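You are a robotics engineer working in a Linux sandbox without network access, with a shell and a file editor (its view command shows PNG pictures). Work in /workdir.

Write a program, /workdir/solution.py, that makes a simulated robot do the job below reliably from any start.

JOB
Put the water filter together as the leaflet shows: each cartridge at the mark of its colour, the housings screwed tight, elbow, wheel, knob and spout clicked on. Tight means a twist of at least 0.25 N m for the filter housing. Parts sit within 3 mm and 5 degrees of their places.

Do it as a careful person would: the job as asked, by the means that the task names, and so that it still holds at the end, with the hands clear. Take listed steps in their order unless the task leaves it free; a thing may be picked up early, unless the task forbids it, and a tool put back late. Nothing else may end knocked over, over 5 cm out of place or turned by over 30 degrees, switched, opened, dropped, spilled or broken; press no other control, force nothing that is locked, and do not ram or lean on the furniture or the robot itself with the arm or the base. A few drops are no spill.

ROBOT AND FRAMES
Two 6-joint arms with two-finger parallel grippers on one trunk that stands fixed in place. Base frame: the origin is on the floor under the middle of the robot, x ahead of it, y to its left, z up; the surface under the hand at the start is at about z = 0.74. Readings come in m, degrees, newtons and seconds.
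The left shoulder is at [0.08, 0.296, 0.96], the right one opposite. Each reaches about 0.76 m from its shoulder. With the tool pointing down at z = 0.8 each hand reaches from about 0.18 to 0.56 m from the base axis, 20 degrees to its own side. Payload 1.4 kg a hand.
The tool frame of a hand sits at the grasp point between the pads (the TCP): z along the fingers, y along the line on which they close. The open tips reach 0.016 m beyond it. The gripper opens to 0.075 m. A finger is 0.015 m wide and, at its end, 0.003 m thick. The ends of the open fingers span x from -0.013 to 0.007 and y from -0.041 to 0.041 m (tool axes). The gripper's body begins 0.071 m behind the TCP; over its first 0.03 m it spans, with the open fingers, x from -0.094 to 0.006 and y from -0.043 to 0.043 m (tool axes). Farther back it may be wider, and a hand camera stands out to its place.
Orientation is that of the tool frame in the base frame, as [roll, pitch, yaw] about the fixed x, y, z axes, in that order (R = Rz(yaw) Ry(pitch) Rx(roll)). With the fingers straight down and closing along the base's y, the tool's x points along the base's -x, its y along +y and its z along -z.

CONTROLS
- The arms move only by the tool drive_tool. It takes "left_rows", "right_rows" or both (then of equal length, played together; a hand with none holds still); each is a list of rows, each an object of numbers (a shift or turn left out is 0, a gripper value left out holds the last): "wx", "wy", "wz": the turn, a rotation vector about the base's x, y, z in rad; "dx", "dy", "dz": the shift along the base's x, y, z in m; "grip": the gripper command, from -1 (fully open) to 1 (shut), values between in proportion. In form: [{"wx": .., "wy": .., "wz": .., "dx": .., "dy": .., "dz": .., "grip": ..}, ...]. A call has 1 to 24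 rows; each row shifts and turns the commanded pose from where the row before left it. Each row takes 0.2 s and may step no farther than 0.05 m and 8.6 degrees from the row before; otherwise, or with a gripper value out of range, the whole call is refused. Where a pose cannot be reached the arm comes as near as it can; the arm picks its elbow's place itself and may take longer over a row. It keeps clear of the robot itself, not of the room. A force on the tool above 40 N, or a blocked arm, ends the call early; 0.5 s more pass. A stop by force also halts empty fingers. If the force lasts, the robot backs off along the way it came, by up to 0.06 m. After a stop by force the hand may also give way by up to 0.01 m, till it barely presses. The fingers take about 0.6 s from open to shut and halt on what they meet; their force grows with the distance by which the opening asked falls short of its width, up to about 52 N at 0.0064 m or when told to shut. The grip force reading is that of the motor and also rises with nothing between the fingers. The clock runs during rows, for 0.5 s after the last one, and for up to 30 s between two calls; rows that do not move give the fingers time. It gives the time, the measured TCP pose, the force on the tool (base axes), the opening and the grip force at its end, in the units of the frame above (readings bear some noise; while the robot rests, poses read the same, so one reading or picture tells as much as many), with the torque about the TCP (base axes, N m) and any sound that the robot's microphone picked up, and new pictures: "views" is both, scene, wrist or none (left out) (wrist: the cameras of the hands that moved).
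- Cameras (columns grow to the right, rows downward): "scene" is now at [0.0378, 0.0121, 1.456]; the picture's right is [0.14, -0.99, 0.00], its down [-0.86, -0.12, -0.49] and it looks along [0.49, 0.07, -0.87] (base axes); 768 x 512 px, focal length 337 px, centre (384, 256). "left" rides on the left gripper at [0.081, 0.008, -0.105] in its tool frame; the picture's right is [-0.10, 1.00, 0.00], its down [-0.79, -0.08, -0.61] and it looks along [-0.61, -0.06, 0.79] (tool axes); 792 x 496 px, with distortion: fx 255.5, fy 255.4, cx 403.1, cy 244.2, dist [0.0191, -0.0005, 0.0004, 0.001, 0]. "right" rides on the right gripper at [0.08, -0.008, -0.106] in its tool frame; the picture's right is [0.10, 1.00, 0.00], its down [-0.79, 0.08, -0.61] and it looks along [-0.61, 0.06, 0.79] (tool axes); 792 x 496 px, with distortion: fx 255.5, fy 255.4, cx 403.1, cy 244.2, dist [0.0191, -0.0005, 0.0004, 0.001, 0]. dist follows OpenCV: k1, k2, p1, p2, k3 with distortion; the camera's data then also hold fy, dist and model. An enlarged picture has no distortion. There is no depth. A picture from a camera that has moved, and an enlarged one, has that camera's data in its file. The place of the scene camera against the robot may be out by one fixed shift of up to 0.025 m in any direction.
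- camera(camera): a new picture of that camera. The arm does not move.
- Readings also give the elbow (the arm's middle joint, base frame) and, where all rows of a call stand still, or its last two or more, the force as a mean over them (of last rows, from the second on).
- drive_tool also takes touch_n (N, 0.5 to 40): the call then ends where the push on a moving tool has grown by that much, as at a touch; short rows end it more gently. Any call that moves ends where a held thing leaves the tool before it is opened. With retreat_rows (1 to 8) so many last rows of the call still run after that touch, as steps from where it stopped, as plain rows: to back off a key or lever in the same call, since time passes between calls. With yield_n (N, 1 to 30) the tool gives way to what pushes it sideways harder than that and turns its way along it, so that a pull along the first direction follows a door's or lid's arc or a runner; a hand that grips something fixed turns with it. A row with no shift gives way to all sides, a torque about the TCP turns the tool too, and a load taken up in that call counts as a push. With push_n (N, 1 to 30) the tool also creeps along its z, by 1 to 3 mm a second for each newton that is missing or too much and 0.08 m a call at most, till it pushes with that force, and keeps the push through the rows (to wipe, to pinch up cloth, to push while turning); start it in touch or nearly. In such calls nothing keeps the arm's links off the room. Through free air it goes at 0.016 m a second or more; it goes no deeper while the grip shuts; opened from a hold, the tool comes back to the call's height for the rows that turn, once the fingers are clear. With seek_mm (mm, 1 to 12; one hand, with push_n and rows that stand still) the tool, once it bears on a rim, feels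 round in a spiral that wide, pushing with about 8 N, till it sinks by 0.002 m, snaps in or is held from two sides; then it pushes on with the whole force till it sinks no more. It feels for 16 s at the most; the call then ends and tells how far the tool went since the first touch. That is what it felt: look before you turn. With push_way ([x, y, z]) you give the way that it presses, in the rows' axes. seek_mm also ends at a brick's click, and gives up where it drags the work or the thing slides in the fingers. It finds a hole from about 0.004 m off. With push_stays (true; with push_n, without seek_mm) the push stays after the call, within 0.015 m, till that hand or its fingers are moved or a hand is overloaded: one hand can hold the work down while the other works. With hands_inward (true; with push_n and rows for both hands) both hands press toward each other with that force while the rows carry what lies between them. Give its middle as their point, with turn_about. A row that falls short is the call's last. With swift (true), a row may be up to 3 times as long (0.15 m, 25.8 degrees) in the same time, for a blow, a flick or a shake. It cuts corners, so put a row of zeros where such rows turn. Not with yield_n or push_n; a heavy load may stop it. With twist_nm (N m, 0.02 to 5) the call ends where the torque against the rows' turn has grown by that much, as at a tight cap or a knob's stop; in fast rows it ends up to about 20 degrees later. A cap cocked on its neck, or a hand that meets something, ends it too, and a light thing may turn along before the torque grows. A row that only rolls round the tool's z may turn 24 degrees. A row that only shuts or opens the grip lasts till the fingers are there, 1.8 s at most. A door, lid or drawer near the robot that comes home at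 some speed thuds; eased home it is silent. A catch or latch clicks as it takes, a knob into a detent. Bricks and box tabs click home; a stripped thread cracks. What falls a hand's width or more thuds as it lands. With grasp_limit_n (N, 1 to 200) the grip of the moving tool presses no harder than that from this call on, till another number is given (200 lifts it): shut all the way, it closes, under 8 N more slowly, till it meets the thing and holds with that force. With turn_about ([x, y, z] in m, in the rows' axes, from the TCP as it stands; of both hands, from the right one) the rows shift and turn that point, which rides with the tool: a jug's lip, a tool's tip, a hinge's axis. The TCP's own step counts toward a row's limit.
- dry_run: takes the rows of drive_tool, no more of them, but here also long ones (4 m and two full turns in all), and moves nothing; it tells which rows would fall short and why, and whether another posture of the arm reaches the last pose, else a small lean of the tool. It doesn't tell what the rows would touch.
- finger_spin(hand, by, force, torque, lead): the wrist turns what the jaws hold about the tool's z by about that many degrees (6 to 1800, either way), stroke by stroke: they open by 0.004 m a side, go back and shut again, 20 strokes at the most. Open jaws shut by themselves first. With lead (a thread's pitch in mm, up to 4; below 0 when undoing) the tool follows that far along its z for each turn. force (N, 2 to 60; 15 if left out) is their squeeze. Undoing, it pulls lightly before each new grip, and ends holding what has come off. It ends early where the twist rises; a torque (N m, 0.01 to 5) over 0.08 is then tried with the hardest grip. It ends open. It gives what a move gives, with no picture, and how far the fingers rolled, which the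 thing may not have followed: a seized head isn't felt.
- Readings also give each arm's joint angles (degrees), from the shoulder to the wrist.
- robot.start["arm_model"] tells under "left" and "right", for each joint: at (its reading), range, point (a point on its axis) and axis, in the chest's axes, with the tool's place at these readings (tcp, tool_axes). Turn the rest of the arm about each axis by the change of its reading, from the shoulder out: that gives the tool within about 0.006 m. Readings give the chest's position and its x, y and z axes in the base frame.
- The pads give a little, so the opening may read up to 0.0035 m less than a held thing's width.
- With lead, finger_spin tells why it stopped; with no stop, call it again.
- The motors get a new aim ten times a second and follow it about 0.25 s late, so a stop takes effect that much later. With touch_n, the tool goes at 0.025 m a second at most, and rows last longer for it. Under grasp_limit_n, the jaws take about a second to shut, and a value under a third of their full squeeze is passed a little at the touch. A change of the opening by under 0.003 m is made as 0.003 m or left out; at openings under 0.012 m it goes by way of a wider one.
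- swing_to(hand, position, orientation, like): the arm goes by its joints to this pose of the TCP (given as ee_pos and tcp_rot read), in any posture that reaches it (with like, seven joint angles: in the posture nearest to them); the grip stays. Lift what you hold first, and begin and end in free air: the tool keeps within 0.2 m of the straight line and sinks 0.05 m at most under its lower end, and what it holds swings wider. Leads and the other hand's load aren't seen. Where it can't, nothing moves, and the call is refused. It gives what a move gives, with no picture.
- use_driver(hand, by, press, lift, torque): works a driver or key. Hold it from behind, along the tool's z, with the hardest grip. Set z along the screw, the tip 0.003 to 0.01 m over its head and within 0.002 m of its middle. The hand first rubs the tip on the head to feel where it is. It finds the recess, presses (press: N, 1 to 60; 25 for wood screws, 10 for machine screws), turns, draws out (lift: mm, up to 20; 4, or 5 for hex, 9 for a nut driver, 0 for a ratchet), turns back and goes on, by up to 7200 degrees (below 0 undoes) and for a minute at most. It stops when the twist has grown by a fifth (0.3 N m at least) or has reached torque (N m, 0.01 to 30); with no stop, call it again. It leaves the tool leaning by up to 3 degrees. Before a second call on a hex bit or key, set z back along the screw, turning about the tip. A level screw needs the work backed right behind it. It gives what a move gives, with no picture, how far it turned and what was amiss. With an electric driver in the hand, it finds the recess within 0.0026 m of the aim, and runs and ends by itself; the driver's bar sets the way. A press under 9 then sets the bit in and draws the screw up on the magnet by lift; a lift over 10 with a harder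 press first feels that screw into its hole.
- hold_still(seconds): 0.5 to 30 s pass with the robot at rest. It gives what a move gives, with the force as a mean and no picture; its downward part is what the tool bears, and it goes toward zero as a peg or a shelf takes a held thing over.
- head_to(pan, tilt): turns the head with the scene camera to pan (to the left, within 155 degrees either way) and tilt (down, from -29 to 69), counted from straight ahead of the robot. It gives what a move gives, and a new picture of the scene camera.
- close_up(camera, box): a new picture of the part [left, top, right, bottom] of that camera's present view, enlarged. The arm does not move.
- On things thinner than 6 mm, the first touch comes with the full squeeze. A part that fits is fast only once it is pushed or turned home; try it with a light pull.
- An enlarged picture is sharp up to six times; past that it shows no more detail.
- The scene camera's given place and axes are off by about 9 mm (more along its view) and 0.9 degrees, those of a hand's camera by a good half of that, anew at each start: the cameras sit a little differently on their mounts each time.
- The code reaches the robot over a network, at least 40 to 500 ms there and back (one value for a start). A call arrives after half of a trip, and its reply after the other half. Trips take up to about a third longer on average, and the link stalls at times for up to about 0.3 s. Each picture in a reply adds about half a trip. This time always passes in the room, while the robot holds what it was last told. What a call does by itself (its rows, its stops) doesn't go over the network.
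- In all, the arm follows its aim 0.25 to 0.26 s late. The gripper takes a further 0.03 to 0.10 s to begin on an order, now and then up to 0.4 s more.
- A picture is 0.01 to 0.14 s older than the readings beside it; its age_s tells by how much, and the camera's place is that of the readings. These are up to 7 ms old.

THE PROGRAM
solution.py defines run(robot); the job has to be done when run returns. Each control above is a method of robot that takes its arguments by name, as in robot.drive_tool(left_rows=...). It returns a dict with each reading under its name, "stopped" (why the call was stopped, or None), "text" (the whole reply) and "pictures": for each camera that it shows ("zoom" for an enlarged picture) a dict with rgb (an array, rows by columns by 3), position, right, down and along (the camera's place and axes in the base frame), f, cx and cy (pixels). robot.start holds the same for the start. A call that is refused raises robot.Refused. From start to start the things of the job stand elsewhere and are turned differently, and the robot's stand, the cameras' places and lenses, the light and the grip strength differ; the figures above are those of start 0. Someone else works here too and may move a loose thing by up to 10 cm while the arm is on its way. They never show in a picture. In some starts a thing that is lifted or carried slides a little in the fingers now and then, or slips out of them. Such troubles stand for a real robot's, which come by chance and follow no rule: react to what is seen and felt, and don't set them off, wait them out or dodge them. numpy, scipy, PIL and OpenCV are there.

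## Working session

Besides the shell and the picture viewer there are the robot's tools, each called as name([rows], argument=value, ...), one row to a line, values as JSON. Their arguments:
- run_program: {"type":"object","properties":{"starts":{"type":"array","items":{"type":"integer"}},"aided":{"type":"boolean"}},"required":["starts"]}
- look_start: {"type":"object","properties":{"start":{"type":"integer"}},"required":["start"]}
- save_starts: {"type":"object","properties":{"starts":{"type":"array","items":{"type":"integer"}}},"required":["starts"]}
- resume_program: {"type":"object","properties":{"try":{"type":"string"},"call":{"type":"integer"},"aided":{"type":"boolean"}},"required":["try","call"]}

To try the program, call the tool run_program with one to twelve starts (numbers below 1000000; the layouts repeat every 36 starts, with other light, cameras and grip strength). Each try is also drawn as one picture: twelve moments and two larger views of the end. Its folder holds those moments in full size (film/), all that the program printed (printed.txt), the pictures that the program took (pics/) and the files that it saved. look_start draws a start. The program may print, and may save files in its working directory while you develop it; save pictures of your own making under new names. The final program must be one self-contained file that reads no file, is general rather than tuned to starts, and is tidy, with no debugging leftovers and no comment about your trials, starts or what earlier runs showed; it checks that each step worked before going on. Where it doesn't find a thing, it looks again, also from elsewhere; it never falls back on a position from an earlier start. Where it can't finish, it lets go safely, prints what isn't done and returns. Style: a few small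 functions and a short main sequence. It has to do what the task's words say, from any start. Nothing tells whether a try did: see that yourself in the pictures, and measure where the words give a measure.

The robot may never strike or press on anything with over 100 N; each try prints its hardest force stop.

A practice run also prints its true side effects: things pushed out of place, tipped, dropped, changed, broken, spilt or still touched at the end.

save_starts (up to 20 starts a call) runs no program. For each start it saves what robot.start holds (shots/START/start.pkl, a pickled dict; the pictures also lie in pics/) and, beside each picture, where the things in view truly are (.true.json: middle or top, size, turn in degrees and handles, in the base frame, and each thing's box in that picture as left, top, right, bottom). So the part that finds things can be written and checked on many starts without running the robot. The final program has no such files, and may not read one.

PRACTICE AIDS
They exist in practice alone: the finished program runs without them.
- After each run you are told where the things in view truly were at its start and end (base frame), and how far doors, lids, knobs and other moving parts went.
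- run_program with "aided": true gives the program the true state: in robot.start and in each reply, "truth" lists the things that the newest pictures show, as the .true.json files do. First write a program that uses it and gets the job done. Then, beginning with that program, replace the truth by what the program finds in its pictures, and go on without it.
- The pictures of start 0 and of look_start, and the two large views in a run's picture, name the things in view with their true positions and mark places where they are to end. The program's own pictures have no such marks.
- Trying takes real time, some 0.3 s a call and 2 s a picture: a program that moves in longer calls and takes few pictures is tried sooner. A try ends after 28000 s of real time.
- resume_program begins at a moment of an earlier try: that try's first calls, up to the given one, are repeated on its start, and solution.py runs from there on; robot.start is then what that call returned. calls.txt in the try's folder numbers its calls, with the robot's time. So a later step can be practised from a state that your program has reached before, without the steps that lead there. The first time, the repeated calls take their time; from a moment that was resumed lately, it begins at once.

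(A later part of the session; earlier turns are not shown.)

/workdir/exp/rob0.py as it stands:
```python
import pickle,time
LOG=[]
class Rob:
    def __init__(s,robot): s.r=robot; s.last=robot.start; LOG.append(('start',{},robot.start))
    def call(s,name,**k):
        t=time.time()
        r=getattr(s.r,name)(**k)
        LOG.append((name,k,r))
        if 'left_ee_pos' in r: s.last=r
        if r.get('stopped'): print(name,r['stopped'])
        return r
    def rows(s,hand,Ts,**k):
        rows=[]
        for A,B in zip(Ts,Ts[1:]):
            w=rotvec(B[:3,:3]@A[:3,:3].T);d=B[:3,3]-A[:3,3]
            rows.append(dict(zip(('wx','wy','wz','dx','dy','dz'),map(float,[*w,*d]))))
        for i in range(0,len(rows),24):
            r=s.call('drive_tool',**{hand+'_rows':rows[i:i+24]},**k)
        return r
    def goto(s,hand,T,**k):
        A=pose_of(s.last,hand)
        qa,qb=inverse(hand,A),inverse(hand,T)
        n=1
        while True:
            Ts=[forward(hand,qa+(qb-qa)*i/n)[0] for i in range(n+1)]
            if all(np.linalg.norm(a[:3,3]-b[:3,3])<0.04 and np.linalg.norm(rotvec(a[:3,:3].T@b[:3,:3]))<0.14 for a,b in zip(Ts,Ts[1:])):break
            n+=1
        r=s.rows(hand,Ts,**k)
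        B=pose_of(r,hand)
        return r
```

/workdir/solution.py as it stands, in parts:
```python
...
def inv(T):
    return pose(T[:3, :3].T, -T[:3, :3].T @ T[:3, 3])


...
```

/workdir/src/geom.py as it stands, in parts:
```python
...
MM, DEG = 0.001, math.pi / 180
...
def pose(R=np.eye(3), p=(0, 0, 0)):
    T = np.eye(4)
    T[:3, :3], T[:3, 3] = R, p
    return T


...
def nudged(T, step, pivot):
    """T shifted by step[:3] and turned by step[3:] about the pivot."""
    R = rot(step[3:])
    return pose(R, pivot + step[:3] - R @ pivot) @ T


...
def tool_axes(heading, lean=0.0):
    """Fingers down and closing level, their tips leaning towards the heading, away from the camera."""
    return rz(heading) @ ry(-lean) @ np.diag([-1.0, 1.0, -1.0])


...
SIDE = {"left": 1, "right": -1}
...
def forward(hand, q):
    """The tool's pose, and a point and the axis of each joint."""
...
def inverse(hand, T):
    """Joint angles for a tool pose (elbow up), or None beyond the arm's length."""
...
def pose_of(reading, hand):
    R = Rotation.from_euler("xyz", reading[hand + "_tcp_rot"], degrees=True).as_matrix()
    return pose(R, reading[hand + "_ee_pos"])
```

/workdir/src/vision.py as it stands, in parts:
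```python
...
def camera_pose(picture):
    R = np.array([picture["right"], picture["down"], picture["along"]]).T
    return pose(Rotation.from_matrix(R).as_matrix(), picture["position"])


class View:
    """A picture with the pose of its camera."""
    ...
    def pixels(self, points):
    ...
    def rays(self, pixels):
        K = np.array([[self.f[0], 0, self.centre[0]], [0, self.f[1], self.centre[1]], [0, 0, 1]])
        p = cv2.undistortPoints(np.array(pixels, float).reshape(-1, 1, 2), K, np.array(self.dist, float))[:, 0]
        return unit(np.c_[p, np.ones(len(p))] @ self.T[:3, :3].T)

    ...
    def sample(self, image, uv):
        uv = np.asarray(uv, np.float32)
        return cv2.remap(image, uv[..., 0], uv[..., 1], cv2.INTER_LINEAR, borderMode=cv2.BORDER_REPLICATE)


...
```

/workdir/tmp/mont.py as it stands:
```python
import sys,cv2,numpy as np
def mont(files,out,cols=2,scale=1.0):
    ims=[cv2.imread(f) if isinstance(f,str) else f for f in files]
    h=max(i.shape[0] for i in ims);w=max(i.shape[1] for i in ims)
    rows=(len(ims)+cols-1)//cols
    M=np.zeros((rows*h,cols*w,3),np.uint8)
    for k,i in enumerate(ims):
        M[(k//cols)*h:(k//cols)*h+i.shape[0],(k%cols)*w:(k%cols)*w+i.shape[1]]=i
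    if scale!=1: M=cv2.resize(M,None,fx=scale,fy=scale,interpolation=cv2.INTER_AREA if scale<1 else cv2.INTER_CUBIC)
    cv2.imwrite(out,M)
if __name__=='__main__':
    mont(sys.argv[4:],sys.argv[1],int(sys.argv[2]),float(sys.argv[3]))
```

```bash
cd /workdir/runs/007_start3/pics; grep -E "right_(ee|ft|grip)|^\[|stop" ../printed.txt; Z=($(ls *.png | tail -n +5)); echo ${Z[@]}; python3 /workdir/tmp/mont.py /workdir/tmp/m.png 3 0.8 ${Z[@]:0:12}
```

```text
right_ee_pos: [0.5645, -0.2118, 0.7995]
right_ft_force: [-0.7, 0.0, -2.9]
right_ft_torque: [0.01, 0.09, -0.09]
right_gripper_width: 0.0233
right_gripper_force: 59.0
right_ee_pos: [0.5642, -0.2125, 0.8004]
right_ft_force: [-1.4, -0.8, -6.5]
right_ft_torque: [-0.01, -0.09, -0.08]
right_gripper_width: 0.0233
right_gripper_force: 59.3
right_ee_pos: [0.5611, -0.2127, 0.801]
right_ft_force: [-1.4, 0.4, -9.9]
right_ft_torque: [0.12, -0.29, -0.24]
right_gripper_width: 0.0233
right_gripper_force: 58.9
[0.5573, -0.2109, 0.8012] [7.6, 2.4, -3.0] [-0.27, 0.25, -0.6]
[0.5282, -0.215, 0.8011] [6.2, 1.6, -4.1] [0.02, -0.05, -0.63]
[0.4931, -0.217, 0.801] [5.5, -0.6, -5.1] [0.14, -0.14, -0.52]
[0.456, -0.2155, 0.8005] [5.2, -0.2, -5.1] [0.22, -0.13, -0.36]
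004_zoom.png 006_zoom.png 008_zoom.png 012_zoom.png 015_zoom.png 017_zoom.png 020_zoom.png 026_left.png 028_left.png 031_left.png 038_right.png 054_scene.png
```

View /workdir/tmp/m.png

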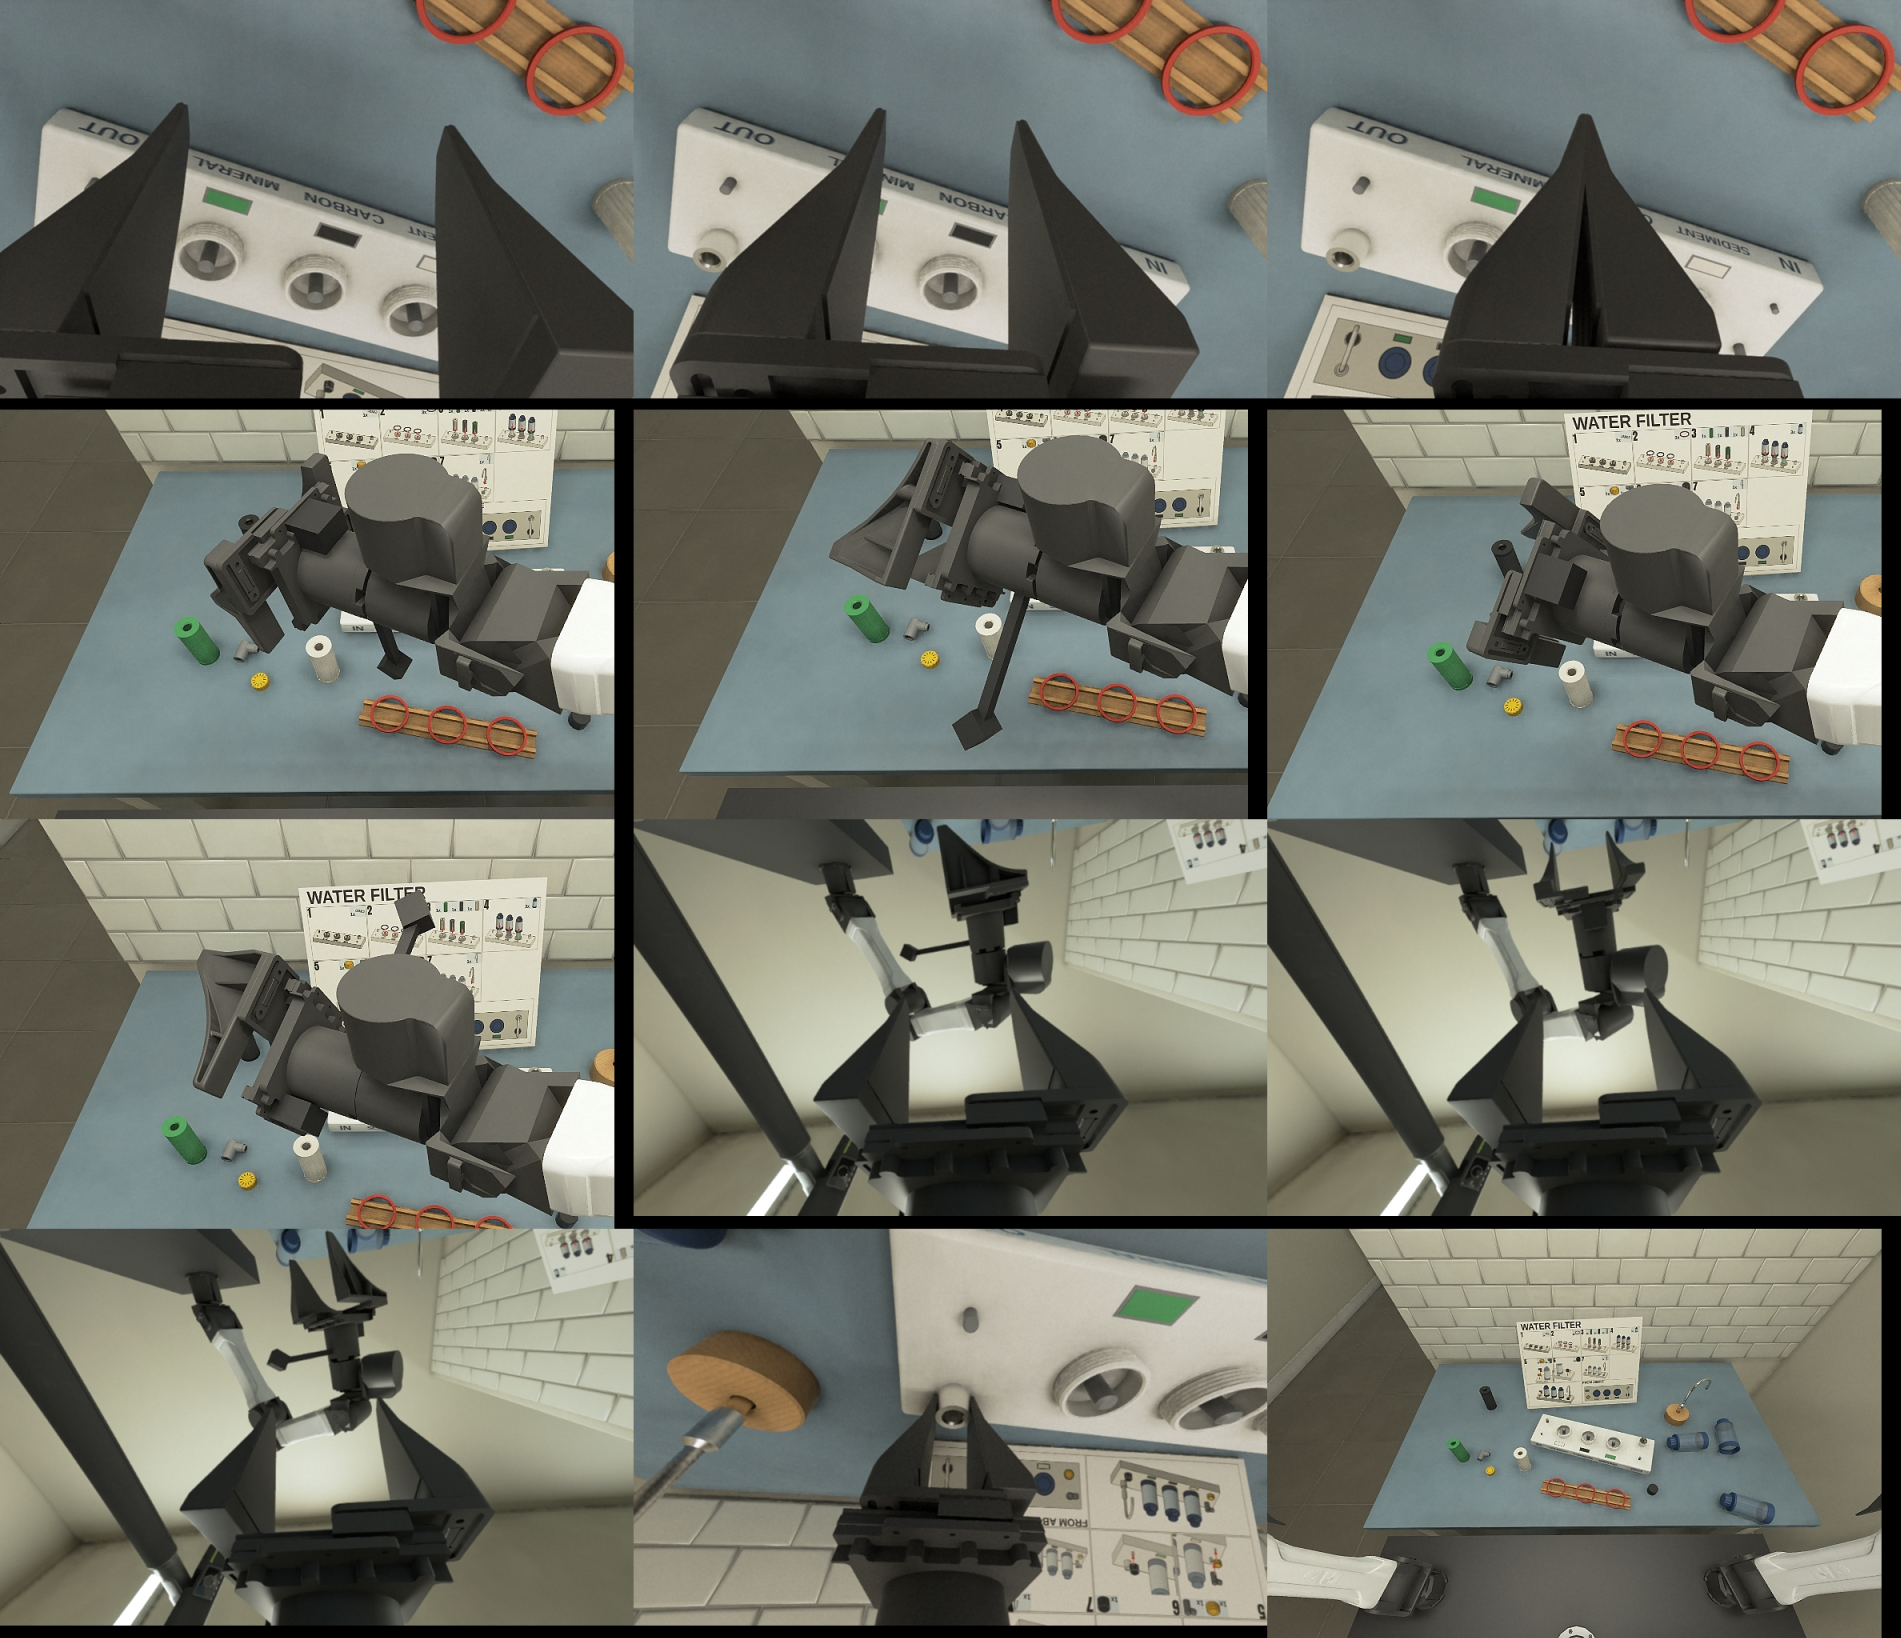

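```bash
cd /workdir; cat > tmp/t5.py <<'E'
exec(open('/workdir/tmp/dev.py').read())
LOG=pickle.load(open(sys.argv[1],'rb'))
cmd={h:pose_of(LOG[0][2],h) for h in SIDE};last=LOG[0][2]
for name,k,r in LOG[1:]:
    for h in SIDE:
        if h+'_rows' in k:
            for row in k[h+'_rows']:
                cmd[h]=nudged(cmd[h],np.array([row.get(a,0) for a in 'dx dy dz wx wy wz'.split()]),cmd[h][:3,3])
            T=pose_of(r,h);q=inverse(h,T);qc=inverse(h,cmd[h])
            print(h[0],len(k[h+'_rows']),'move',np.round((q-inverse(h,pose_of(last,h)))/DEG,1),'err',(q-qc)/DEG if qc is not None else None,(T-cmd[h])[:3,3]/MM,r[h+'_ft_force'])
    if 'left_ee_pos' in r: last=r
E
python3 tmp/t5.py runs/005_start3/log.pkl;  python3 tmp/t5.py runs/007_start3/log.pkl | tail -14
```

```text
l 11 move [ 54.8   6.9 -10.7   3.9  -0.7 -25.4] err [ 0.11 -0.28  0.27 -0.29 -0.09  0.13] [-0.4  0.1  0.1] [-0.5, -0.1, -0.4]
r 5 move [  5.4  10.8  -2.2 -20.1   2.9 -27.4] err [-0.12 -0.24  0.2  -0.03 -0.12  0.17] [-0.46 -1.16  0.51] [-3.7, -0.5, -1.3]
r 6 move [ 10.8  31.9 -50.1   6.3  11.2 -13.8] err [-0.04  0.12  0.34 -0.44 -0.33  0.12] [ 1.32 -0.75 -2.45] [-5.4, -2.8, -2.5]
r 10 move [  2.1 -26.1  55.9 -37.9 -38.8  63.5] err [-0.06  0.35 -0.22  0.26  0.26 -0.06] [-0.21  0.14 -1.99] [3.9, 1.6, 0.3]
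r 4 move [  5.6  18.5 -30.5   0.6   5.5 -14.2] err [-0.06 -0.33  0.03  0.05 -0.1   0.13] [ 0.26 -0.82  2.97] [2.1, 2.1, 0.3]
r 6 move [  5.8   0.1  -5.3  31.2  18.2 -17. ] err [-0.11  0.33 -0.54  0.48  0.08  0.16] [ 0.34 -0.47 -0.22] [3.0, 2.0, 1.1]
r 4 move [-16.3   2.4  -2.7   2.3   1.2  -4.8] err [ 0.05 -0.33  0.27 -0.22 -0.05  0.24] [-0.15  0.46  1.44] [-2.3, -0.8, -1.2]
r 4 move [ -8.    1.6 -11.3  17.4   6.3 -38.9] err [ 0.05 -0.27  0.7  -0.41  0.12 -0.09] [-0.66  0.55 -1.  ] [-6.1, -1.7, -1.7]
r 10 move [  3.7  -0.2  16.8 -25.8 -17.9  74.1] err [-0.3   0.2   0.12  0.02  0.55 -0.27] [-0.57 -1.44 -2.38] [-3.0, -1.2, -1.5]
r 5 move [16.6 -3.4 -0.2 11.9  6.5 -6.7] err [ 0.2   0.12  0.19 -0.15 -0.14  0.41] [-0.99  1.06 -1.76] [4.7, 3.0, 0.7]
r 6 move [  7.6  -4.3  11.9 -40.7  -3.2 -17.2] err [-0.07  0.06  0.47 -0.17  0.12  0.21] [-0.85 -1.12 -3.35] [-0.6, 1.2, 0.3]
r 3 move [ -6.8  17.8 -37.2  38.6  10.6 -15.8] err [-0.07 -0.5   1.39 -0.31 -0.01  0.09] [-1.94 -2.25 -2.47] [3.1, 1.3, 0.4]
r 6 move [-25.7 -20.5  32.  -17.9  13.2 -19.9] err [-0.12 -0.01  0.48 -0.   -0.16 -0.14] [-1.37 -1.93 -2.79] [5.8, 0.9, 1.7]
r 7 move [ 31.1 -14.5  21.8 -21.1  -2.9  13.3] err [ 0.09  0.3  -0.26  0.56  0.1   0.01] [-1.42  0.18 -1.99] [0.7, -0.2, 0.4]
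r 8 move [-30.8  24.6 -42.1  39.3  -9.2   2.6] err [ 0.07 -0.68  1.13 -0.79  0.2   0.03] [-0.68  1.12  0.53] [-5.2, -0.3, -2.7]
r 21 move [-90.4 -31.7  41.2  11.9  -4.   12.7] err [-0.16  0.4  -0.17 -0.01  0.16 -0.54] [-0.58 -0.98 -1.27] [1.1, -3.6, 1.0]
l 22 move [-117.     1.5   27.8  -70.9   12.   -11.4] err [ 0.07 -0.08 -0.19 -0.01  0.22  0.01] [1.63 0.2  1.8 ] [-2.1, 2.0, 0.3]
l 3 move [ 10.3  12.1 -26.   19.   -2.2  -0.1] err [-0.07 -0.36  0.2  -0.19 -0.08  0.17] [-0.31 -0.62  2.05] [-2.9, 0.5, 0.0]
l 6 move [-12.9  18.1 -33.3  45.4   5.4 -55.4] err [ 0.27 -0.68  0.84 -0.56 -0.17  0.02] [0.7  1.6  1.61] [-4.3, 4.2, -0.6]
l 11 move [  7.8 -29.7  60.4 -67.4 -19.2  73.6] err [-0.19  0.38 -0.23  0.01  0.11 -0.17] [-0.09 -1.44 -1.45] [3.3, -2.5, -0.9]
l 5 move [  6.3  21.9 -57.1  59.1  10.  -22.5] err [-0.05 -0.2   0.12 -0.12 -0.22  0.09] [-0.4  -0.88  1.04] [-4.0, 2.8, -0.8]
l 6 move [  4.8  12.1 -17.6  -3.  -19.4  42.3] err [-0.19  0.03 -0.62  0.57  0.26  0.05] [-0.65 -0.79  2.4 ] [-5.2, 1.1, -1.5]
l 4 move [-17.8   1.1  -3.4  18.6  10.3  -9.9] err [-0.24 -0.39  0.72 -0.64  0.08  0.17] [-0.65 -1.61 -0.02] [6.0, -4.3, 2.1]
l 6 move [ -7.6 -26.8  51.5 -55.6  15.3 -28.3] err [ 0.09  0.39 -0.31  0.18  0.05  0.06] [ 1.09  0.2  -1.59] [2.1, -2.6, 0.1]
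l 7 move [  7.2  14.6 -18.5  34.6   1.8 -36.8] err [-0.26  0.02 -0.21  0.13  0.05 -0.  ] [-0.87 -1.76  0.82] [-3.1, 3.0, -1.5]
l 4 move [  8.2 -16.3  18.5 -27.7   0.5  32.4] err [-0.3   0.51 -0.6   0.69  0.32 -0.25] [-0.84 -1.55 -1.52] [0.7, -1.2, -1.4]
l 4 move [ -7.2  13.2 -16.8  17.6 -12.   11.8] err [-0.1  -0.19  0.08  0.06  0.29 -0.07] [-0.41  0.23  1.06] [-0.9, 0.8, 0.3]
l 2 move [  7.6   9.2 -10.6   3.5  -5.7  14.1] err [-0.03 -0.48  0.54 -0.35  0.11 -0.01] [-0.3   0.23  1.51] [-4.0, 3.0, -0.2]
l 5 move [-12.2 -24.6  29.8 -19.2  22.6 -33.2] err [ 0.05  0.43 -0.34  0.35 -0.17  0.14] [ 0.11 -0.1  -1.91] [1.7, -1.9, 1.1]
l 3 move [ -4.6  30.  -37.   21.3  -4.5  -9.1] err [ 0.06 -0.27  0.79 -0.61  0.13  0.04] [ 0.29  1.12 -1.24] [-3.7, 4.3, -1.5]
r 9 move [-25.5  31.  -37.1 -11.4  -1.  -75.7] err [-0.06 -0.49  0.79 -0.47  0.07 -0.04] [-0.65 -0.44  0.52] [-0.2, 0.3, 0.1]
r 2 move [  0.1   3.3  10.2 -13.6  -0.    0.1] err [-0.13 -0.54  0.59 -0.44  0.21  0.11] [ 0.25 -0.44  2.02] [3.4, 0.3, -0.2]
r 1 move [ 0.2  0.1 -0.1 -0.   0.1  0.4] err [ 0.04 -0.42  0.48 -0.45  0.3   0.46] [0.25 1.66 1.52] [1.4, 0.8, 1.8]
r 8 move [ 0.   0.2 -0.6  0.6 -0.1  0. ] err [ 0.09  0.51  0.92 -1.51  0.21  0.51] [-0.15  1.76 -7.98] [-0.7, 0.0, -2.9]
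r 8 move [-0.1  0.3 -0.8  0.9  0.1 -0.1] err [ 0.    1.43  1.25 -2.36  0.26  0.44] [ -0.45   1.06 -17.08] [-1.4, -0.8, -6.5]
r 8 move [ 0.   0.3 -0.7  1.5 -0.2  0.5] err [ 0.05  2.25  1.77 -2.69  0.09  0.99] [ -3.55   0.86 -26.48] [-1.4, 0.4, -9.9]
r 11 move [-0.   0.   0.3 -0.7 -0.   0.1] err [ 0.03  0.95 -0.49  0.57  0.04  1.06] [-2.55  0.76 -6.08] [4.7, 1.9, -1.3]
r 8 move [  0.5  -7.5  14.7 -13.3  -1.1   2.1] err [-0.16  1.37 -0.62 -5.87 -0.82  2.54] [24.65  2.66 -4.28] [7.6, 2.4, -3.0]
r 8 move [ 0.3 -6.5 12.1 -5.8 -0.9  1.8] err [-0.62  1.55 -0.67 -6.31 -1.51  3.64] [27.55 -1.44 -4.38] [6.2, 1.6, -4.1]
r 8 move [ 0.6 -6.3 11.  -4.1 -0.2  0.4] err [-0.89  1.36 -0.27 -5.92 -1.41  3.22] [24.45 -3.44 -4.48] [5.5, -0.6, -5.1]
r 8 move [ 1.1 -5.8  9.6 -2.8  0.2  0.1] err [-0.75  1.33 -0.13 -4.98 -0.96  2.37] [19.35 -1.94 -4.98] [5.2, -0.2, -5.1]
r 1 move [ 0.7 -1.4  0.5  4.5  0.6 -1.8] err [-0.04 -0.11  0.39 -0.51 -0.34  0.57] [ 0.05 -0.84 -0.68] [-2.1, -0.3, -0.1]
r 3 move [  0.   -8.6 -11.8  21.1   0.1  -0.2] err [-0.    0.08  0.49 -0.1  -0.27  0.35] [-2.05 -1.04 -2.78] [-0.7, -0.9, -1.9]
r 16 move [-91.3  -8.2  -6.9  31.3   2.7  -5.7] err [-0.24  0.35 -0.17  0.06 -0.12 -0.32] [-1.65 -0.94 -0.98] [0.6, -3.9, 0.6]
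```

```bash
cd /workdir; cat > tmp/t6.py <<'E'
exec(open('/workdir/tmp/dev.py').read())
def jac(h,q):
    T,P,A=forward(h,q);return np.vstack([np.cross(A,T[:3,3]-P).T,A.T])
for f in sys.argv[1:]:
  LOG=pickle.load(open(f,'rb'))
  cmd={h:pose_of(LOG[0][2],h) for h in SIDE};last=LOG[0][2]
  for name,k,r in LOG[1:]:
    for h in SIDE:
        if h+'_rows' in k:
            for row in k[h+'_rows']:
                cmd[h]=nudged(cmd[h],np.array([row.get(a,0) for a in 'dx dy dz wx wy wz'.split()]),cmd[h][:3,3])
            T=pose_of(r,h);q=inverse(h,T);qc=inverse(h,cmd[h])
            tau=jac(h,q).T@np.r_[r.get(h+'_mean force',r[h+'_ft_force']),r[h+'_ft_torque']]
            print(h[0],'move',np.round((q-inverse(h,pose_of(last,h)))/DEG,0),'err',(q-qc)/DEG,'tau',tau)
    if 'left_ee_pos' in r: last=r
E
python3 tmp/t6.py runs/005_start3/log.pkl | head -15;  python3 tmp/t6.py runs/007_start3/log.pkl | tail -14
```

```text
l move [ 55.   7. -11.   4.  -1. -25.] err [ 0.11 -0.28  0.27 -0.29 -0.09  0.13] tau [0.14 0.08 0.11 0.01 0.11 0.01]
r move [  5.  11.  -2. -20.   3. -27.] err [-0.12 -0.24  0.2  -0.03 -0.12  0.17] tau [0.15 0.44 1.27 0.89 0.13 0.13]
r move [ 11.  32. -50.   6.  11. -14.] err [-0.04  0.12  0.34 -0.44 -0.33  0.12] tau [0.17 1.25 1.79 1.58 0.01 0.1 ]
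r move [  2. -26.  56. -38. -39.  63.] err [-0.06  0.35 -0.22  0.26  0.26 -0.06] tau [ 0.   -0.25 -1.23 -0.89  0.05  0.05]
r move [  6.  19. -30.   1.   6. -14.] err [-0.06 -0.33  0.03  0.05 -0.1   0.13] tau [ 0.37 -0.25 -0.77 -0.66  0.14  0.12]
r move [  6.   0.  -5.  31.  18. -17.] err [-0.11  0.33 -0.54  0.48  0.08  0.16] tau [-0.21 -0.58 -1.09 -0.85 -0.1  -0.02]
r move [-16.   2.  -3.   2.   1.  -5.] err [ 0.05 -0.33  0.27 -0.22 -0.05  0.24] tau [ 0.05  0.6   0.83  0.56 -0.    0.07]
r move [ -8.   2. -11.  17.   6. -39.] err [ 0.05 -0.27  0.7  -0.41  0.12 -0.09] tau [-0.02  0.75  1.59  1.51 -0.03  0.19]
r move [  4.  -0.  17. -26. -18.  74.] err [-0.3   0.2   0.12  0.02  0.55 -0.27] tau [-0.05  0.99  1.3   0.86 -0.05 -0.12]
r move [17. -3. -0. 12.  7. -7.] err [ 0.2   0.12  0.19 -0.15 -0.14  0.41] tau [-0.23 -0.57 -1.53 -1.34 -0.08  0.1 ]
r move [  8.  -4.  12. -41.  -3. -17.] err [-0.07  0.06  0.47 -0.17  0.12  0.21] tau [ 0.75 -0.16 -0.19 -0.1   0.26  0.06]
r move [ -7.  18. -37.  39.  11. -16.] err [-0.07 -0.5   1.39 -0.31 -0.01  0.09] tau [-0.5  -0.3  -0.7  -0.76 -0.13 -0.02]
r move [-26. -21.  32. -18.  13. -20.] err [-0.12 -0.01  0.48 -0.   -0.16 -0.14] tau [-0.36 -0.87 -1.87 -1.44 -0.14 -0.12]
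r move [ 31. -15.  22. -21.  -3.  13.] err [ 0.09  0.3  -0.26  0.56  0.1   0.01] tau [-0.27 -0.16 -0.21 -0.1  -0.05 -0.04]
r move [-31.  25. -42.  39.  -9.   3.] err [ 0.07 -0.68  1.13 -0.79  0.2   0.03] tau [0.43 1.31 1.75 1.3  0.14 0.07]
r move [-25.  31. -37. -11.  -1. -76.] err [-0.06 -0.49  0.79 -0.47  0.07 -0.04] tau [ 0.13 -0.02  0.02  0.05  0.03  0.05]
r move [  0.   3.  10. -14.  -0.   0.] err [-0.13 -0.54  0.59 -0.44  0.21  0.11] tau [-0.09 -0.4  -0.95 -0.77 -0.01 -0.04]
r move [ 0.  0. -0. -0.  0.  0.] err [ 0.04 -0.42  0.48 -0.45  0.3   0.46] tau [ 0.09 -0.36 -0.47 -0.27 -0.05  0.15]
r move [ 0.  0. -1.  1. -0.  0.] err [ 0.09  0.51  0.92 -1.51  0.21  0.51] tau [-0.14  2.25  1.32  0.25 -0.02  0.09]
r move [-0.  0. -1.  1.  0. -0.] err [ 0.    1.43  1.25 -2.36  0.26  0.44] tau [0.11 3.18 2.05 0.45 0.01 0.08]
r move [ 0.  0. -1.  1. -0.  1.] err [ 0.05  2.25  1.77 -2.69  0.09  0.99] tau [0.05 4.92 3.07 0.49 0.09 0.27]
r move [-0.  0.  0. -1. -0.  0.] err [ 0.03  0.95 -0.49  0.57  0.04  1.06] tau [ 0.31 -0.16 -1.16 -1.18  0.02  0.26]
r move [  0.  -8.  15. -13.  -1.   2.] err [-0.16  1.37 -0.62 -5.87 -0.82  2.54] tau [-0.08  0.49 -1.47 -1.45 -0.26  0.55]
r move [ 0. -7. 12. -6. -1.  2.] err [-0.62  1.55 -0.67 -6.31 -1.51  3.64] tau [-0.41  0.8  -1.17 -1.37 -0.14  0.65]
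r move [ 1. -6. 11. -4. -0.  0.] err [-0.89  1.36 -0.27 -5.92 -1.41  3.22] tau [-1.24  1.14 -0.78 -1.18 -0.35  0.5 ]
r move [ 1. -6. 10. -3.  0.  0.] err [-0.75  1.33 -0.13 -4.98 -0.96  2.37] tau [-0.88  0.99 -0.85 -1.16 -0.16  0.39]
r move [ 1. -1.  1.  4.  1. -2.] err [-0.04 -0.11  0.39 -0.51 -0.34  0.57] tau [-0.22  0.28 -0.3  -0.39 -0.1  -0.02]
r move [  0.  -9. -12.  21.   0.  -0.] err [-0.    0.08  0.49 -0.1  -0.27  0.35] tau [-0.35  0.7   0.74  0.22 -0.14  0.03]
r move [-91.  -8.  -7.  31.   3.  -6.] err [-0.24  0.35 -0.17  0.06 -0.12 -0.32] tau [-0.04 -0.01 -1.   -0.86 -0.12 -0.03]
```

```bash
cd /workdir
cat > tmp/t7.py <<'E'
exec(open('/workdir/tmp/dev.py').read())
LOG=pickle.load(open('/workdir/runs/007_start3/log.pkl','rb'))
V=[]
for name,k,r in LOG:
    if 'left_ee_pos' in r: last=r
    if name=='close_up' and k['camera']=='right':
        p=r['pictures']['zoom'];V.append((View(p,inv(pose_of(last,'right'))@camera_pose(p)),last['right_gripper_width']))
print([w for v,w in V])
ms=[]
for v,w in V:
    g=cv2.GaussianBlur(v.rgb.astype(np.float32),(0,0),1.0).max(2)
    m=(g<88).astype(np.uint8);n,l,st,_=cv2.connectedComponentsWithStats(m);m=(l==1+st[1:,4].argmax()).astype(np.uint8);ms.append(m)
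cv2.imwrite('/workdir/tmp/m.png',np.hstack(ms)*255)
(v0,w0),(v1,w1)=V[:2]
sd=cv2.distanceTransform(ms[1],cv2.DIST_L2,5)-cv2.distanceTransform(1-ms[1],cv2.DIST_L2,5)
for s,(a,b) in ((-1,(0,380)),(1,(400,790))):
  for side in (0,1):
    print('finger',s,'left edge' if side==0 else 'right edge')
    top=np.nonzero(ms[0][:,a:b].any(1))[0][0]
    for y in top+np.array([2,6,12,20,30,45,60,80,100,130,160,200,240,270]):
        xs=np.nonzero(ms[0][y,a:b])[0]+a
        x=xs[0]-0.5 if side==0 else xs[-1]+0.5
        if x<2 or x>b-3: continue
        d=v0.rays([(x,y)])[0];t=np.arange(0.08,0.2,0.0001)
        P=v0.T[:3,3]+t[:,None]*d
        e=v1.sample(sd,v1.pixels(P-[0,s*(w0-w1)/2,0])[None])[0]
        z=np.nonzero((e[:-1]*e[1:]<=0)&((e[1:]>e[:-1])==((side==0)==(s>0))))[0]
        print(y,[P[i]/MM for i in z[:2]])
E
python3 tmp/t7.py
```

```text
[0.075, 0.038, 0.0]
finger -1 left edge
130 [array([  6.79, -42.14,  19.35]), array([  6.74, -42.17,  19.43])]
134 []
140 []
148 []
158 [array([ 28.58, -39.1 , -28.57])]
173 [array([  5.65, -45.83,   2.72])]
188 [array([  5.94, -46.64,  -3.31])]
208 [array([  6.04, -48.76, -10.44])]
228 [array([  9.4 , -50.33, -21.21])]
258 [array([  6.09, -54.98, -25.68])]
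288 [array([  6.72, -57.87, -33.99])]
finger -1 right edge
130 [array([  6.55, -39.29,  20.31])]
134 [array([  4.89, -39.2 ,  21.5 ])]
140 [array([  3.82, -39.09,  20.67])]
148 [array([  0.49, -39.5 ,  22.75]), array([  0.44, -39.52,  22.84])]
158 [array([ -1.34, -39.1 ,  21.37])]
173 []
188 []
208 []
258 [array([-17.61, -39.31,   4.52])]
288 [array([-23.1 , -39.69,   0.41])]
328 [array([-29.16, -40.19,  -6.3 ])]
368 [array([-37.82, -41.03, -10.55]), array([-37.9 , -41.05, -10.49])]
398 []
finger 1 left edge
158 [array([ 2.39, 36.46, 27.62]), array([ 2.34, 36.49, 27.7 ])]
162 [array([ 0.56, 36.63, 28.79]), array([ 0.51, 36.66, 28.88])]
168 [array([-0.64, 36.51, 27.9 ]), array([-0.69, 36.53, 27.98])]
176 [array([-3.39, 36.54, 28.55]), array([-3.44, 36.56, 28.63])]
186 [array([-5.42, 36.24, 27.03]), array([-5.47, 36.26, 27.11])]
201 [array([-9.67, 36.4 , 26.59])]
216 [array([-12.64,  36.68,  24.22]), array([-12.7 ,  36.71,  24.3 ])]
236 []
256 []
286 [array([-25.27,  37.21,  11.79]), array([-25.33,  37.23,  11.87])]
316 [array([-28.23,  37.06,   4.19]), array([-28.29,  37.09,   4.26])]
356 [array([-35.  ,  37.7 ,  -2.57])]
396 [array([-60.24,  42.38,   5.59]), array([-60.32,  42.41,   5.65])]
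426 [array([-47.7 ,  39.04, -13.36])]
finger 1 right edge
158 [array([13.14, 33.03,  9.1 ]), array([13.1 , 33.06,  9.18])]
162 [array([ 3.82, 39.26, 23.86]), array([ 3.77, 39.29, 23.94])]
168 [array([ 3.79, 39.68, 21.26])]
176 [array([ 3.62, 40.46, 18.17])]
186 [array([ 3.72, 41.09, 13.91])]
201 [array([ 3.3 , 42.48,  8.77])]
216 [array([ 3.67, 43.26,  2.76])]
236 [array([ 4.32, 44.81, -4.8 ])]
256 [array([ 3.3 , 48.04, -9.53])]
286 [array([  4.09,  51.14, -18.83])]
316 [array([  3.77,  54.56, -25.99]), array([-20.6 ,  75.01,   0.34])]
356 [array([  5.05,  57.25, -36.18])]
```

```bash
cd /workdir; cat > exp/e4.py <<'E'
def run(robot):
    R=Rob(robot)
    def grip(h,g): R.call('drive_tool',**{h+'_rows':[{'grip':g}]})
    R.goto('left',pose(tool_axes(0.5,0.2),[0.33,0.40,0.95]))
    R.goto('right',pose(tool_axes(-0.5,0.2),[0.33,-0.40,0.95]))
    for g in (-1,0,0.8):
        for h in SIDE:
            grip(h,g); R.call('close_up',camera=h,box=[240,150,560,350])
    if abs(robot.start['right_ee_pos'][0]-0.3143)<0.001:
        grip('right',-1);grip('left',-1)
        R.goto('right',pose(tool_axes(0.0,0.0),[0.33,-0.06,0.93]))
        R.goto('left',pose(tool_axes(-math.pi/2,1.57),[0.35,0.13,1.06]))
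        for hd in (0,math.pi/2,-0.3):
            R.goto('right',pose(tool_axes(hd,0.0),[0.33,-0.06,0.93]))
            R.call('close_up',camera='left',box=[220,0,580,225])
            R.call('camera',camera='left')
    pickle.dump(LOG,open('log.pkl','wb'))
E
cat src/geom.py exp/rob0.py exp/e4.py > solution.py
```

```text
(no output)
```

run_program(starts=[3,5,8])

```text
start 3: the program ran to its end; ended at 33 s after 27 calls; force stops 0; side effects: none; picture: runs/008_start3/film.png
truly, at the start (base frame, m): filter base middle [0.534, -0.054, 0.769], turned -90.0 degrees; sealing ring middle [0.321, 0.057, 0.756], turned -102.0 degrees; sediment cartridge middle [0.398, 0.162, 0.785], turned -159.0 degrees; sealing ring middle [0.303, -0.031, 0.756], turned -102.0 degrees; carbon cartridge middle [0.658, 0.319, 0.785], turned 18.0 degrees; sealing ring middle [0.285, -0.119, 0.756], turned -102.0 degrees; mineral cartridge middle [0.434, 0.369, 0.785], turned 78.0 degrees; filter housing middle [0.475, -0.373, 0.768], turned 94.0 degrees; filter housing middle [0.256, -0.481, 0.768], turned 69.0 degrees; filter housing middle [0.5, -0.515, 0.768], turned -9.0 degrees; inlet elbow middle [0.435, 0.301, 0.749], turned 80.0 degrees; month wheel middle [0.381, 0.269, 0.746], turned -148.0 degrees; flow knob middle [0.314, -0.235, 0.751], turned -50.0 degrees; swan neck spout middle [0.617, -0.413, 0.829], turned 25.0 degrees; seal rest middle [0.303, -0.031, 0.747], turned -102.0 degrees; spout block middle [0.599, -0.374, 0.757], turned -65.0 degrees
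truly, at the end (base frame, m): filter base middle [0.534, -0.054, 0.769], turned -90.0 degrees; sealing ring middle [0.321, 0.057, 0.756], turned -102.0 degrees; sediment cartridge middle [0.398, 0.162, 0.785], turned -159.0 degrees; sealing ring middle [0.303, -0.031, 0.756], turned -102.0 degrees; carbon cartridge middle [0.658, 0.319, 0.785], turned 18.0 degrees; sealing ring middle [0.285, -0.119, 0.756], turned -102.0 degrees; mineral cartridge middle [0.434, 0.369, 0.785], turned 78.0 degrees; filter housing middle [0.475, -0.373, 0.768], turned 94.0 degrees; filter housing middle [0.256, -0.481, 0.768], turned 69.0 degrees; filter housing middle [0.5, -0.515, 0.768], turned -9.0 degrees; inlet elbow middle [0.435, 0.301, 0.749], turned 80.0 degrees; month wheel middle [0.381, 0.269, 0.746], turned -148.0 degrees; flow knob middle [0.314, -0.235, 0.751], turned -50.0 degrees; swan neck spout middle [0.617, -0.413, 0.829], turned 25.0 degrees; seal rest middle [0.303, -0.031, 0.747], turned -102.0 degrees; water filter leaflet middle [0.751, -0.024, 0.873], turned -86.0 degrees

start 5: the program ran to its end; ended at 10 s after 14 calls; force stops 0; side effects: none; picture: runs/008_start5/film.png
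truly, at the start (base frame, m): filter base middle [0.591, -0.002, 0.769], turned -75.0 degrees; sealing ring middle [0.407, 0.125, 0.756], turned -92.0 degrees; sediment cartridge middle [0.698, 0.33, 0.785], turned -166.0 degrees; sealing ring middle [0.404, 0.035, 0.756], turned -92.0 degrees; carbon cartridge middle [0.688, 0.443, 0.785], turned -141.0 degrees; sealing ring middle [0.4, -0.055, 0.756], turned -92.0 degrees; mineral cartridge middle [0.478, 0.399, 0.785], turned -86.0 degrees; filter housing middle [0.542, -0.295, 0.8], turned -87.0 degrees; filter housing middle [0.38, -0.418, 0.768], turned -161.0 degrees; filter housing middle [0.51, -0.431, 0.768], turned -70.0 degrees; inlet elbow middle [0.65, 0.269, 0.749], turned -35.0 degrees; month wheel middle [0.436, 0.317, 0.746], turned 10.0 degrees; flow knob middle [0.397, -0.254, 0.751], turned -50.0 degrees; swan neck spout middle [0.646, -0.32, 0.829], turned -36.0 degrees; seal rest middle [0.404, 0.035, 0.747], turned -92.0 degrees
truly, at the end (base frame, m): filter base middle [0.591, -0.002, 0.769], turned -75.0 degrees; sealing ring middle [0.407, 0.125, 0.756], turned -92.0 degrees; sediment cartridge middle [0.698, 0.33, 0.785], turned -166.0 degrees; sealing ring middle [0.404, 0.035, 0.756], turned -92.0 degrees; carbon cartridge middle [0.688, 0.443, 0.785], turned -141.0 degrees; sealing ring middle [0.4, -0.055, 0.756], turned -92.0 degrees; mineral cartridge middle [0.478, 0.399, 0.785], turned -86.0 degrees; filter housing middle [0.542, -0.295, 0.8], turned -87.0 degrees; filter housing middle [0.38, -0.418, 0.768], turned -161.0 degrees; filter housing middle [0.51, -0.431, 0.768], turned -70.0 degrees; inlet elbow middle [0.65, 0.269, 0.749], turned -35.0 degrees; month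 wheel middle [0.436, 0.317, 0.746], turned 10.0 degrees; flow knob middle [0.397, -0.254, 0.751], turned -50.0 degrees; swan neck spout middle [0.646, -0.32, 0.829], turned -36.0 degrees; spout block middle [0.671, -0.286, 0.757], turned -126.0 degrees; seal rest middle [0.404, 0.035, 0.747], turned -92.0 degrees

start 8: the program ran to its end; ended at 13 s after 14 calls; force stops 0; side effects: none; picture: runs/008_start8/film.png
truly, at the start (base frame, m): filter base middle [0.454, 0.112, 0.769], turned -91.0 degrees; sealing ring middle [0.288, 0.146, 0.756], turned -87.0 degrees; sediment cartridge middle [0.528, 0.389, 0.785], turned 20.0 degrees; sealing ring middle [0.293, 0.056, 0.756], turned -87.0 degrees; carbon cartridge middle [0.51, 0.452, 0.785], turned -101.0 degrees; sealing ring middle [0.299, -0.034, 0.756], turned -87.0 degrees; mineral cartridge middle [0.337, 0.492, 0.785], turned -54.0 degrees; filter housing middle [0.33, -0.175, 0.768], turned -80.0 degrees; filter housing middle [0.343, -0.363, 0.768], turned -125.0 degrees; filter housing middle [0.503, -0.213, 0.768], turned 103.0 degrees; inlet elbow middle [0.4, 0.496, 0.749], turned -6.0 degrees; month wheel middle [0.304, 0.308, 0.746], turned -1.0 degrees; flow knob middle [0.26, -0.175, 0.751], turned 91.0 degrees; swan neck spout middle [0.626, -0.181, 0.829], turned -33.0 degrees; seal rest middle [0.293, 0.056, 0.747], turned -87.0 degrees; spout block middle [0.649, -0.146, 0.757], turned -123.0 degrees
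truly, at the end (base frame, m): filter base middle [0.454, 0.112, 0.769], turned -91.0 degrees; sealing ring middle [0.288, 0.146, 0.756], turned -87.0 degrees; sediment cartridge middle [0.528, 0.389, 0.785], turned 20.0 degrees; sealing ring middle [0.293, 0.056, 0.756], turned -87.0 degrees; carbon cartridge middle [0.51, 0.452, 0.785], turned -101.0 degrees; sealing ring middle [0.299, -0.034, 0.756], turned -87.0 degrees; mineral cartridge middle [0.337, 0.492, 0.785], turned -54.0 degrees; filter housing middle [0.33, -0.175, 0.768], turned -80.0 degrees; filter housing middle [0.343, -0.363, 0.768], turned -125.0 degrees; filter housing middle [0.503, -0.213, 0.768], turned 103.0 degrees; inlet elbow middle [0.4, 0.496, 0.749], turned -6.0 degrees; month wheel middle [0.304, 0.308, 0.746], turned -1.0 degrees; flow knob middle [0.26, -0.175, 0.751], turned 91.0 degrees; swan neck spout middle [0.626, -0.181, 0.829], turned -33.0 degrees; seal rest middle [0.293, 0.056, 0.747], turned -87.0 degrees
```

```bash
cd /workdir/runs/008_start3/pics; Z=($(ls *.png | tail -n 6)); echo ${Z[@]}; python3 /workdir/tmp/mont.py /workdir/tmp/m.png 2 1 ${Z[@]:0:4}
```

```text
024_zoom.png 025_left.png 027_zoom.png 028_left.png 031_zoom.png 032_left.png
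```

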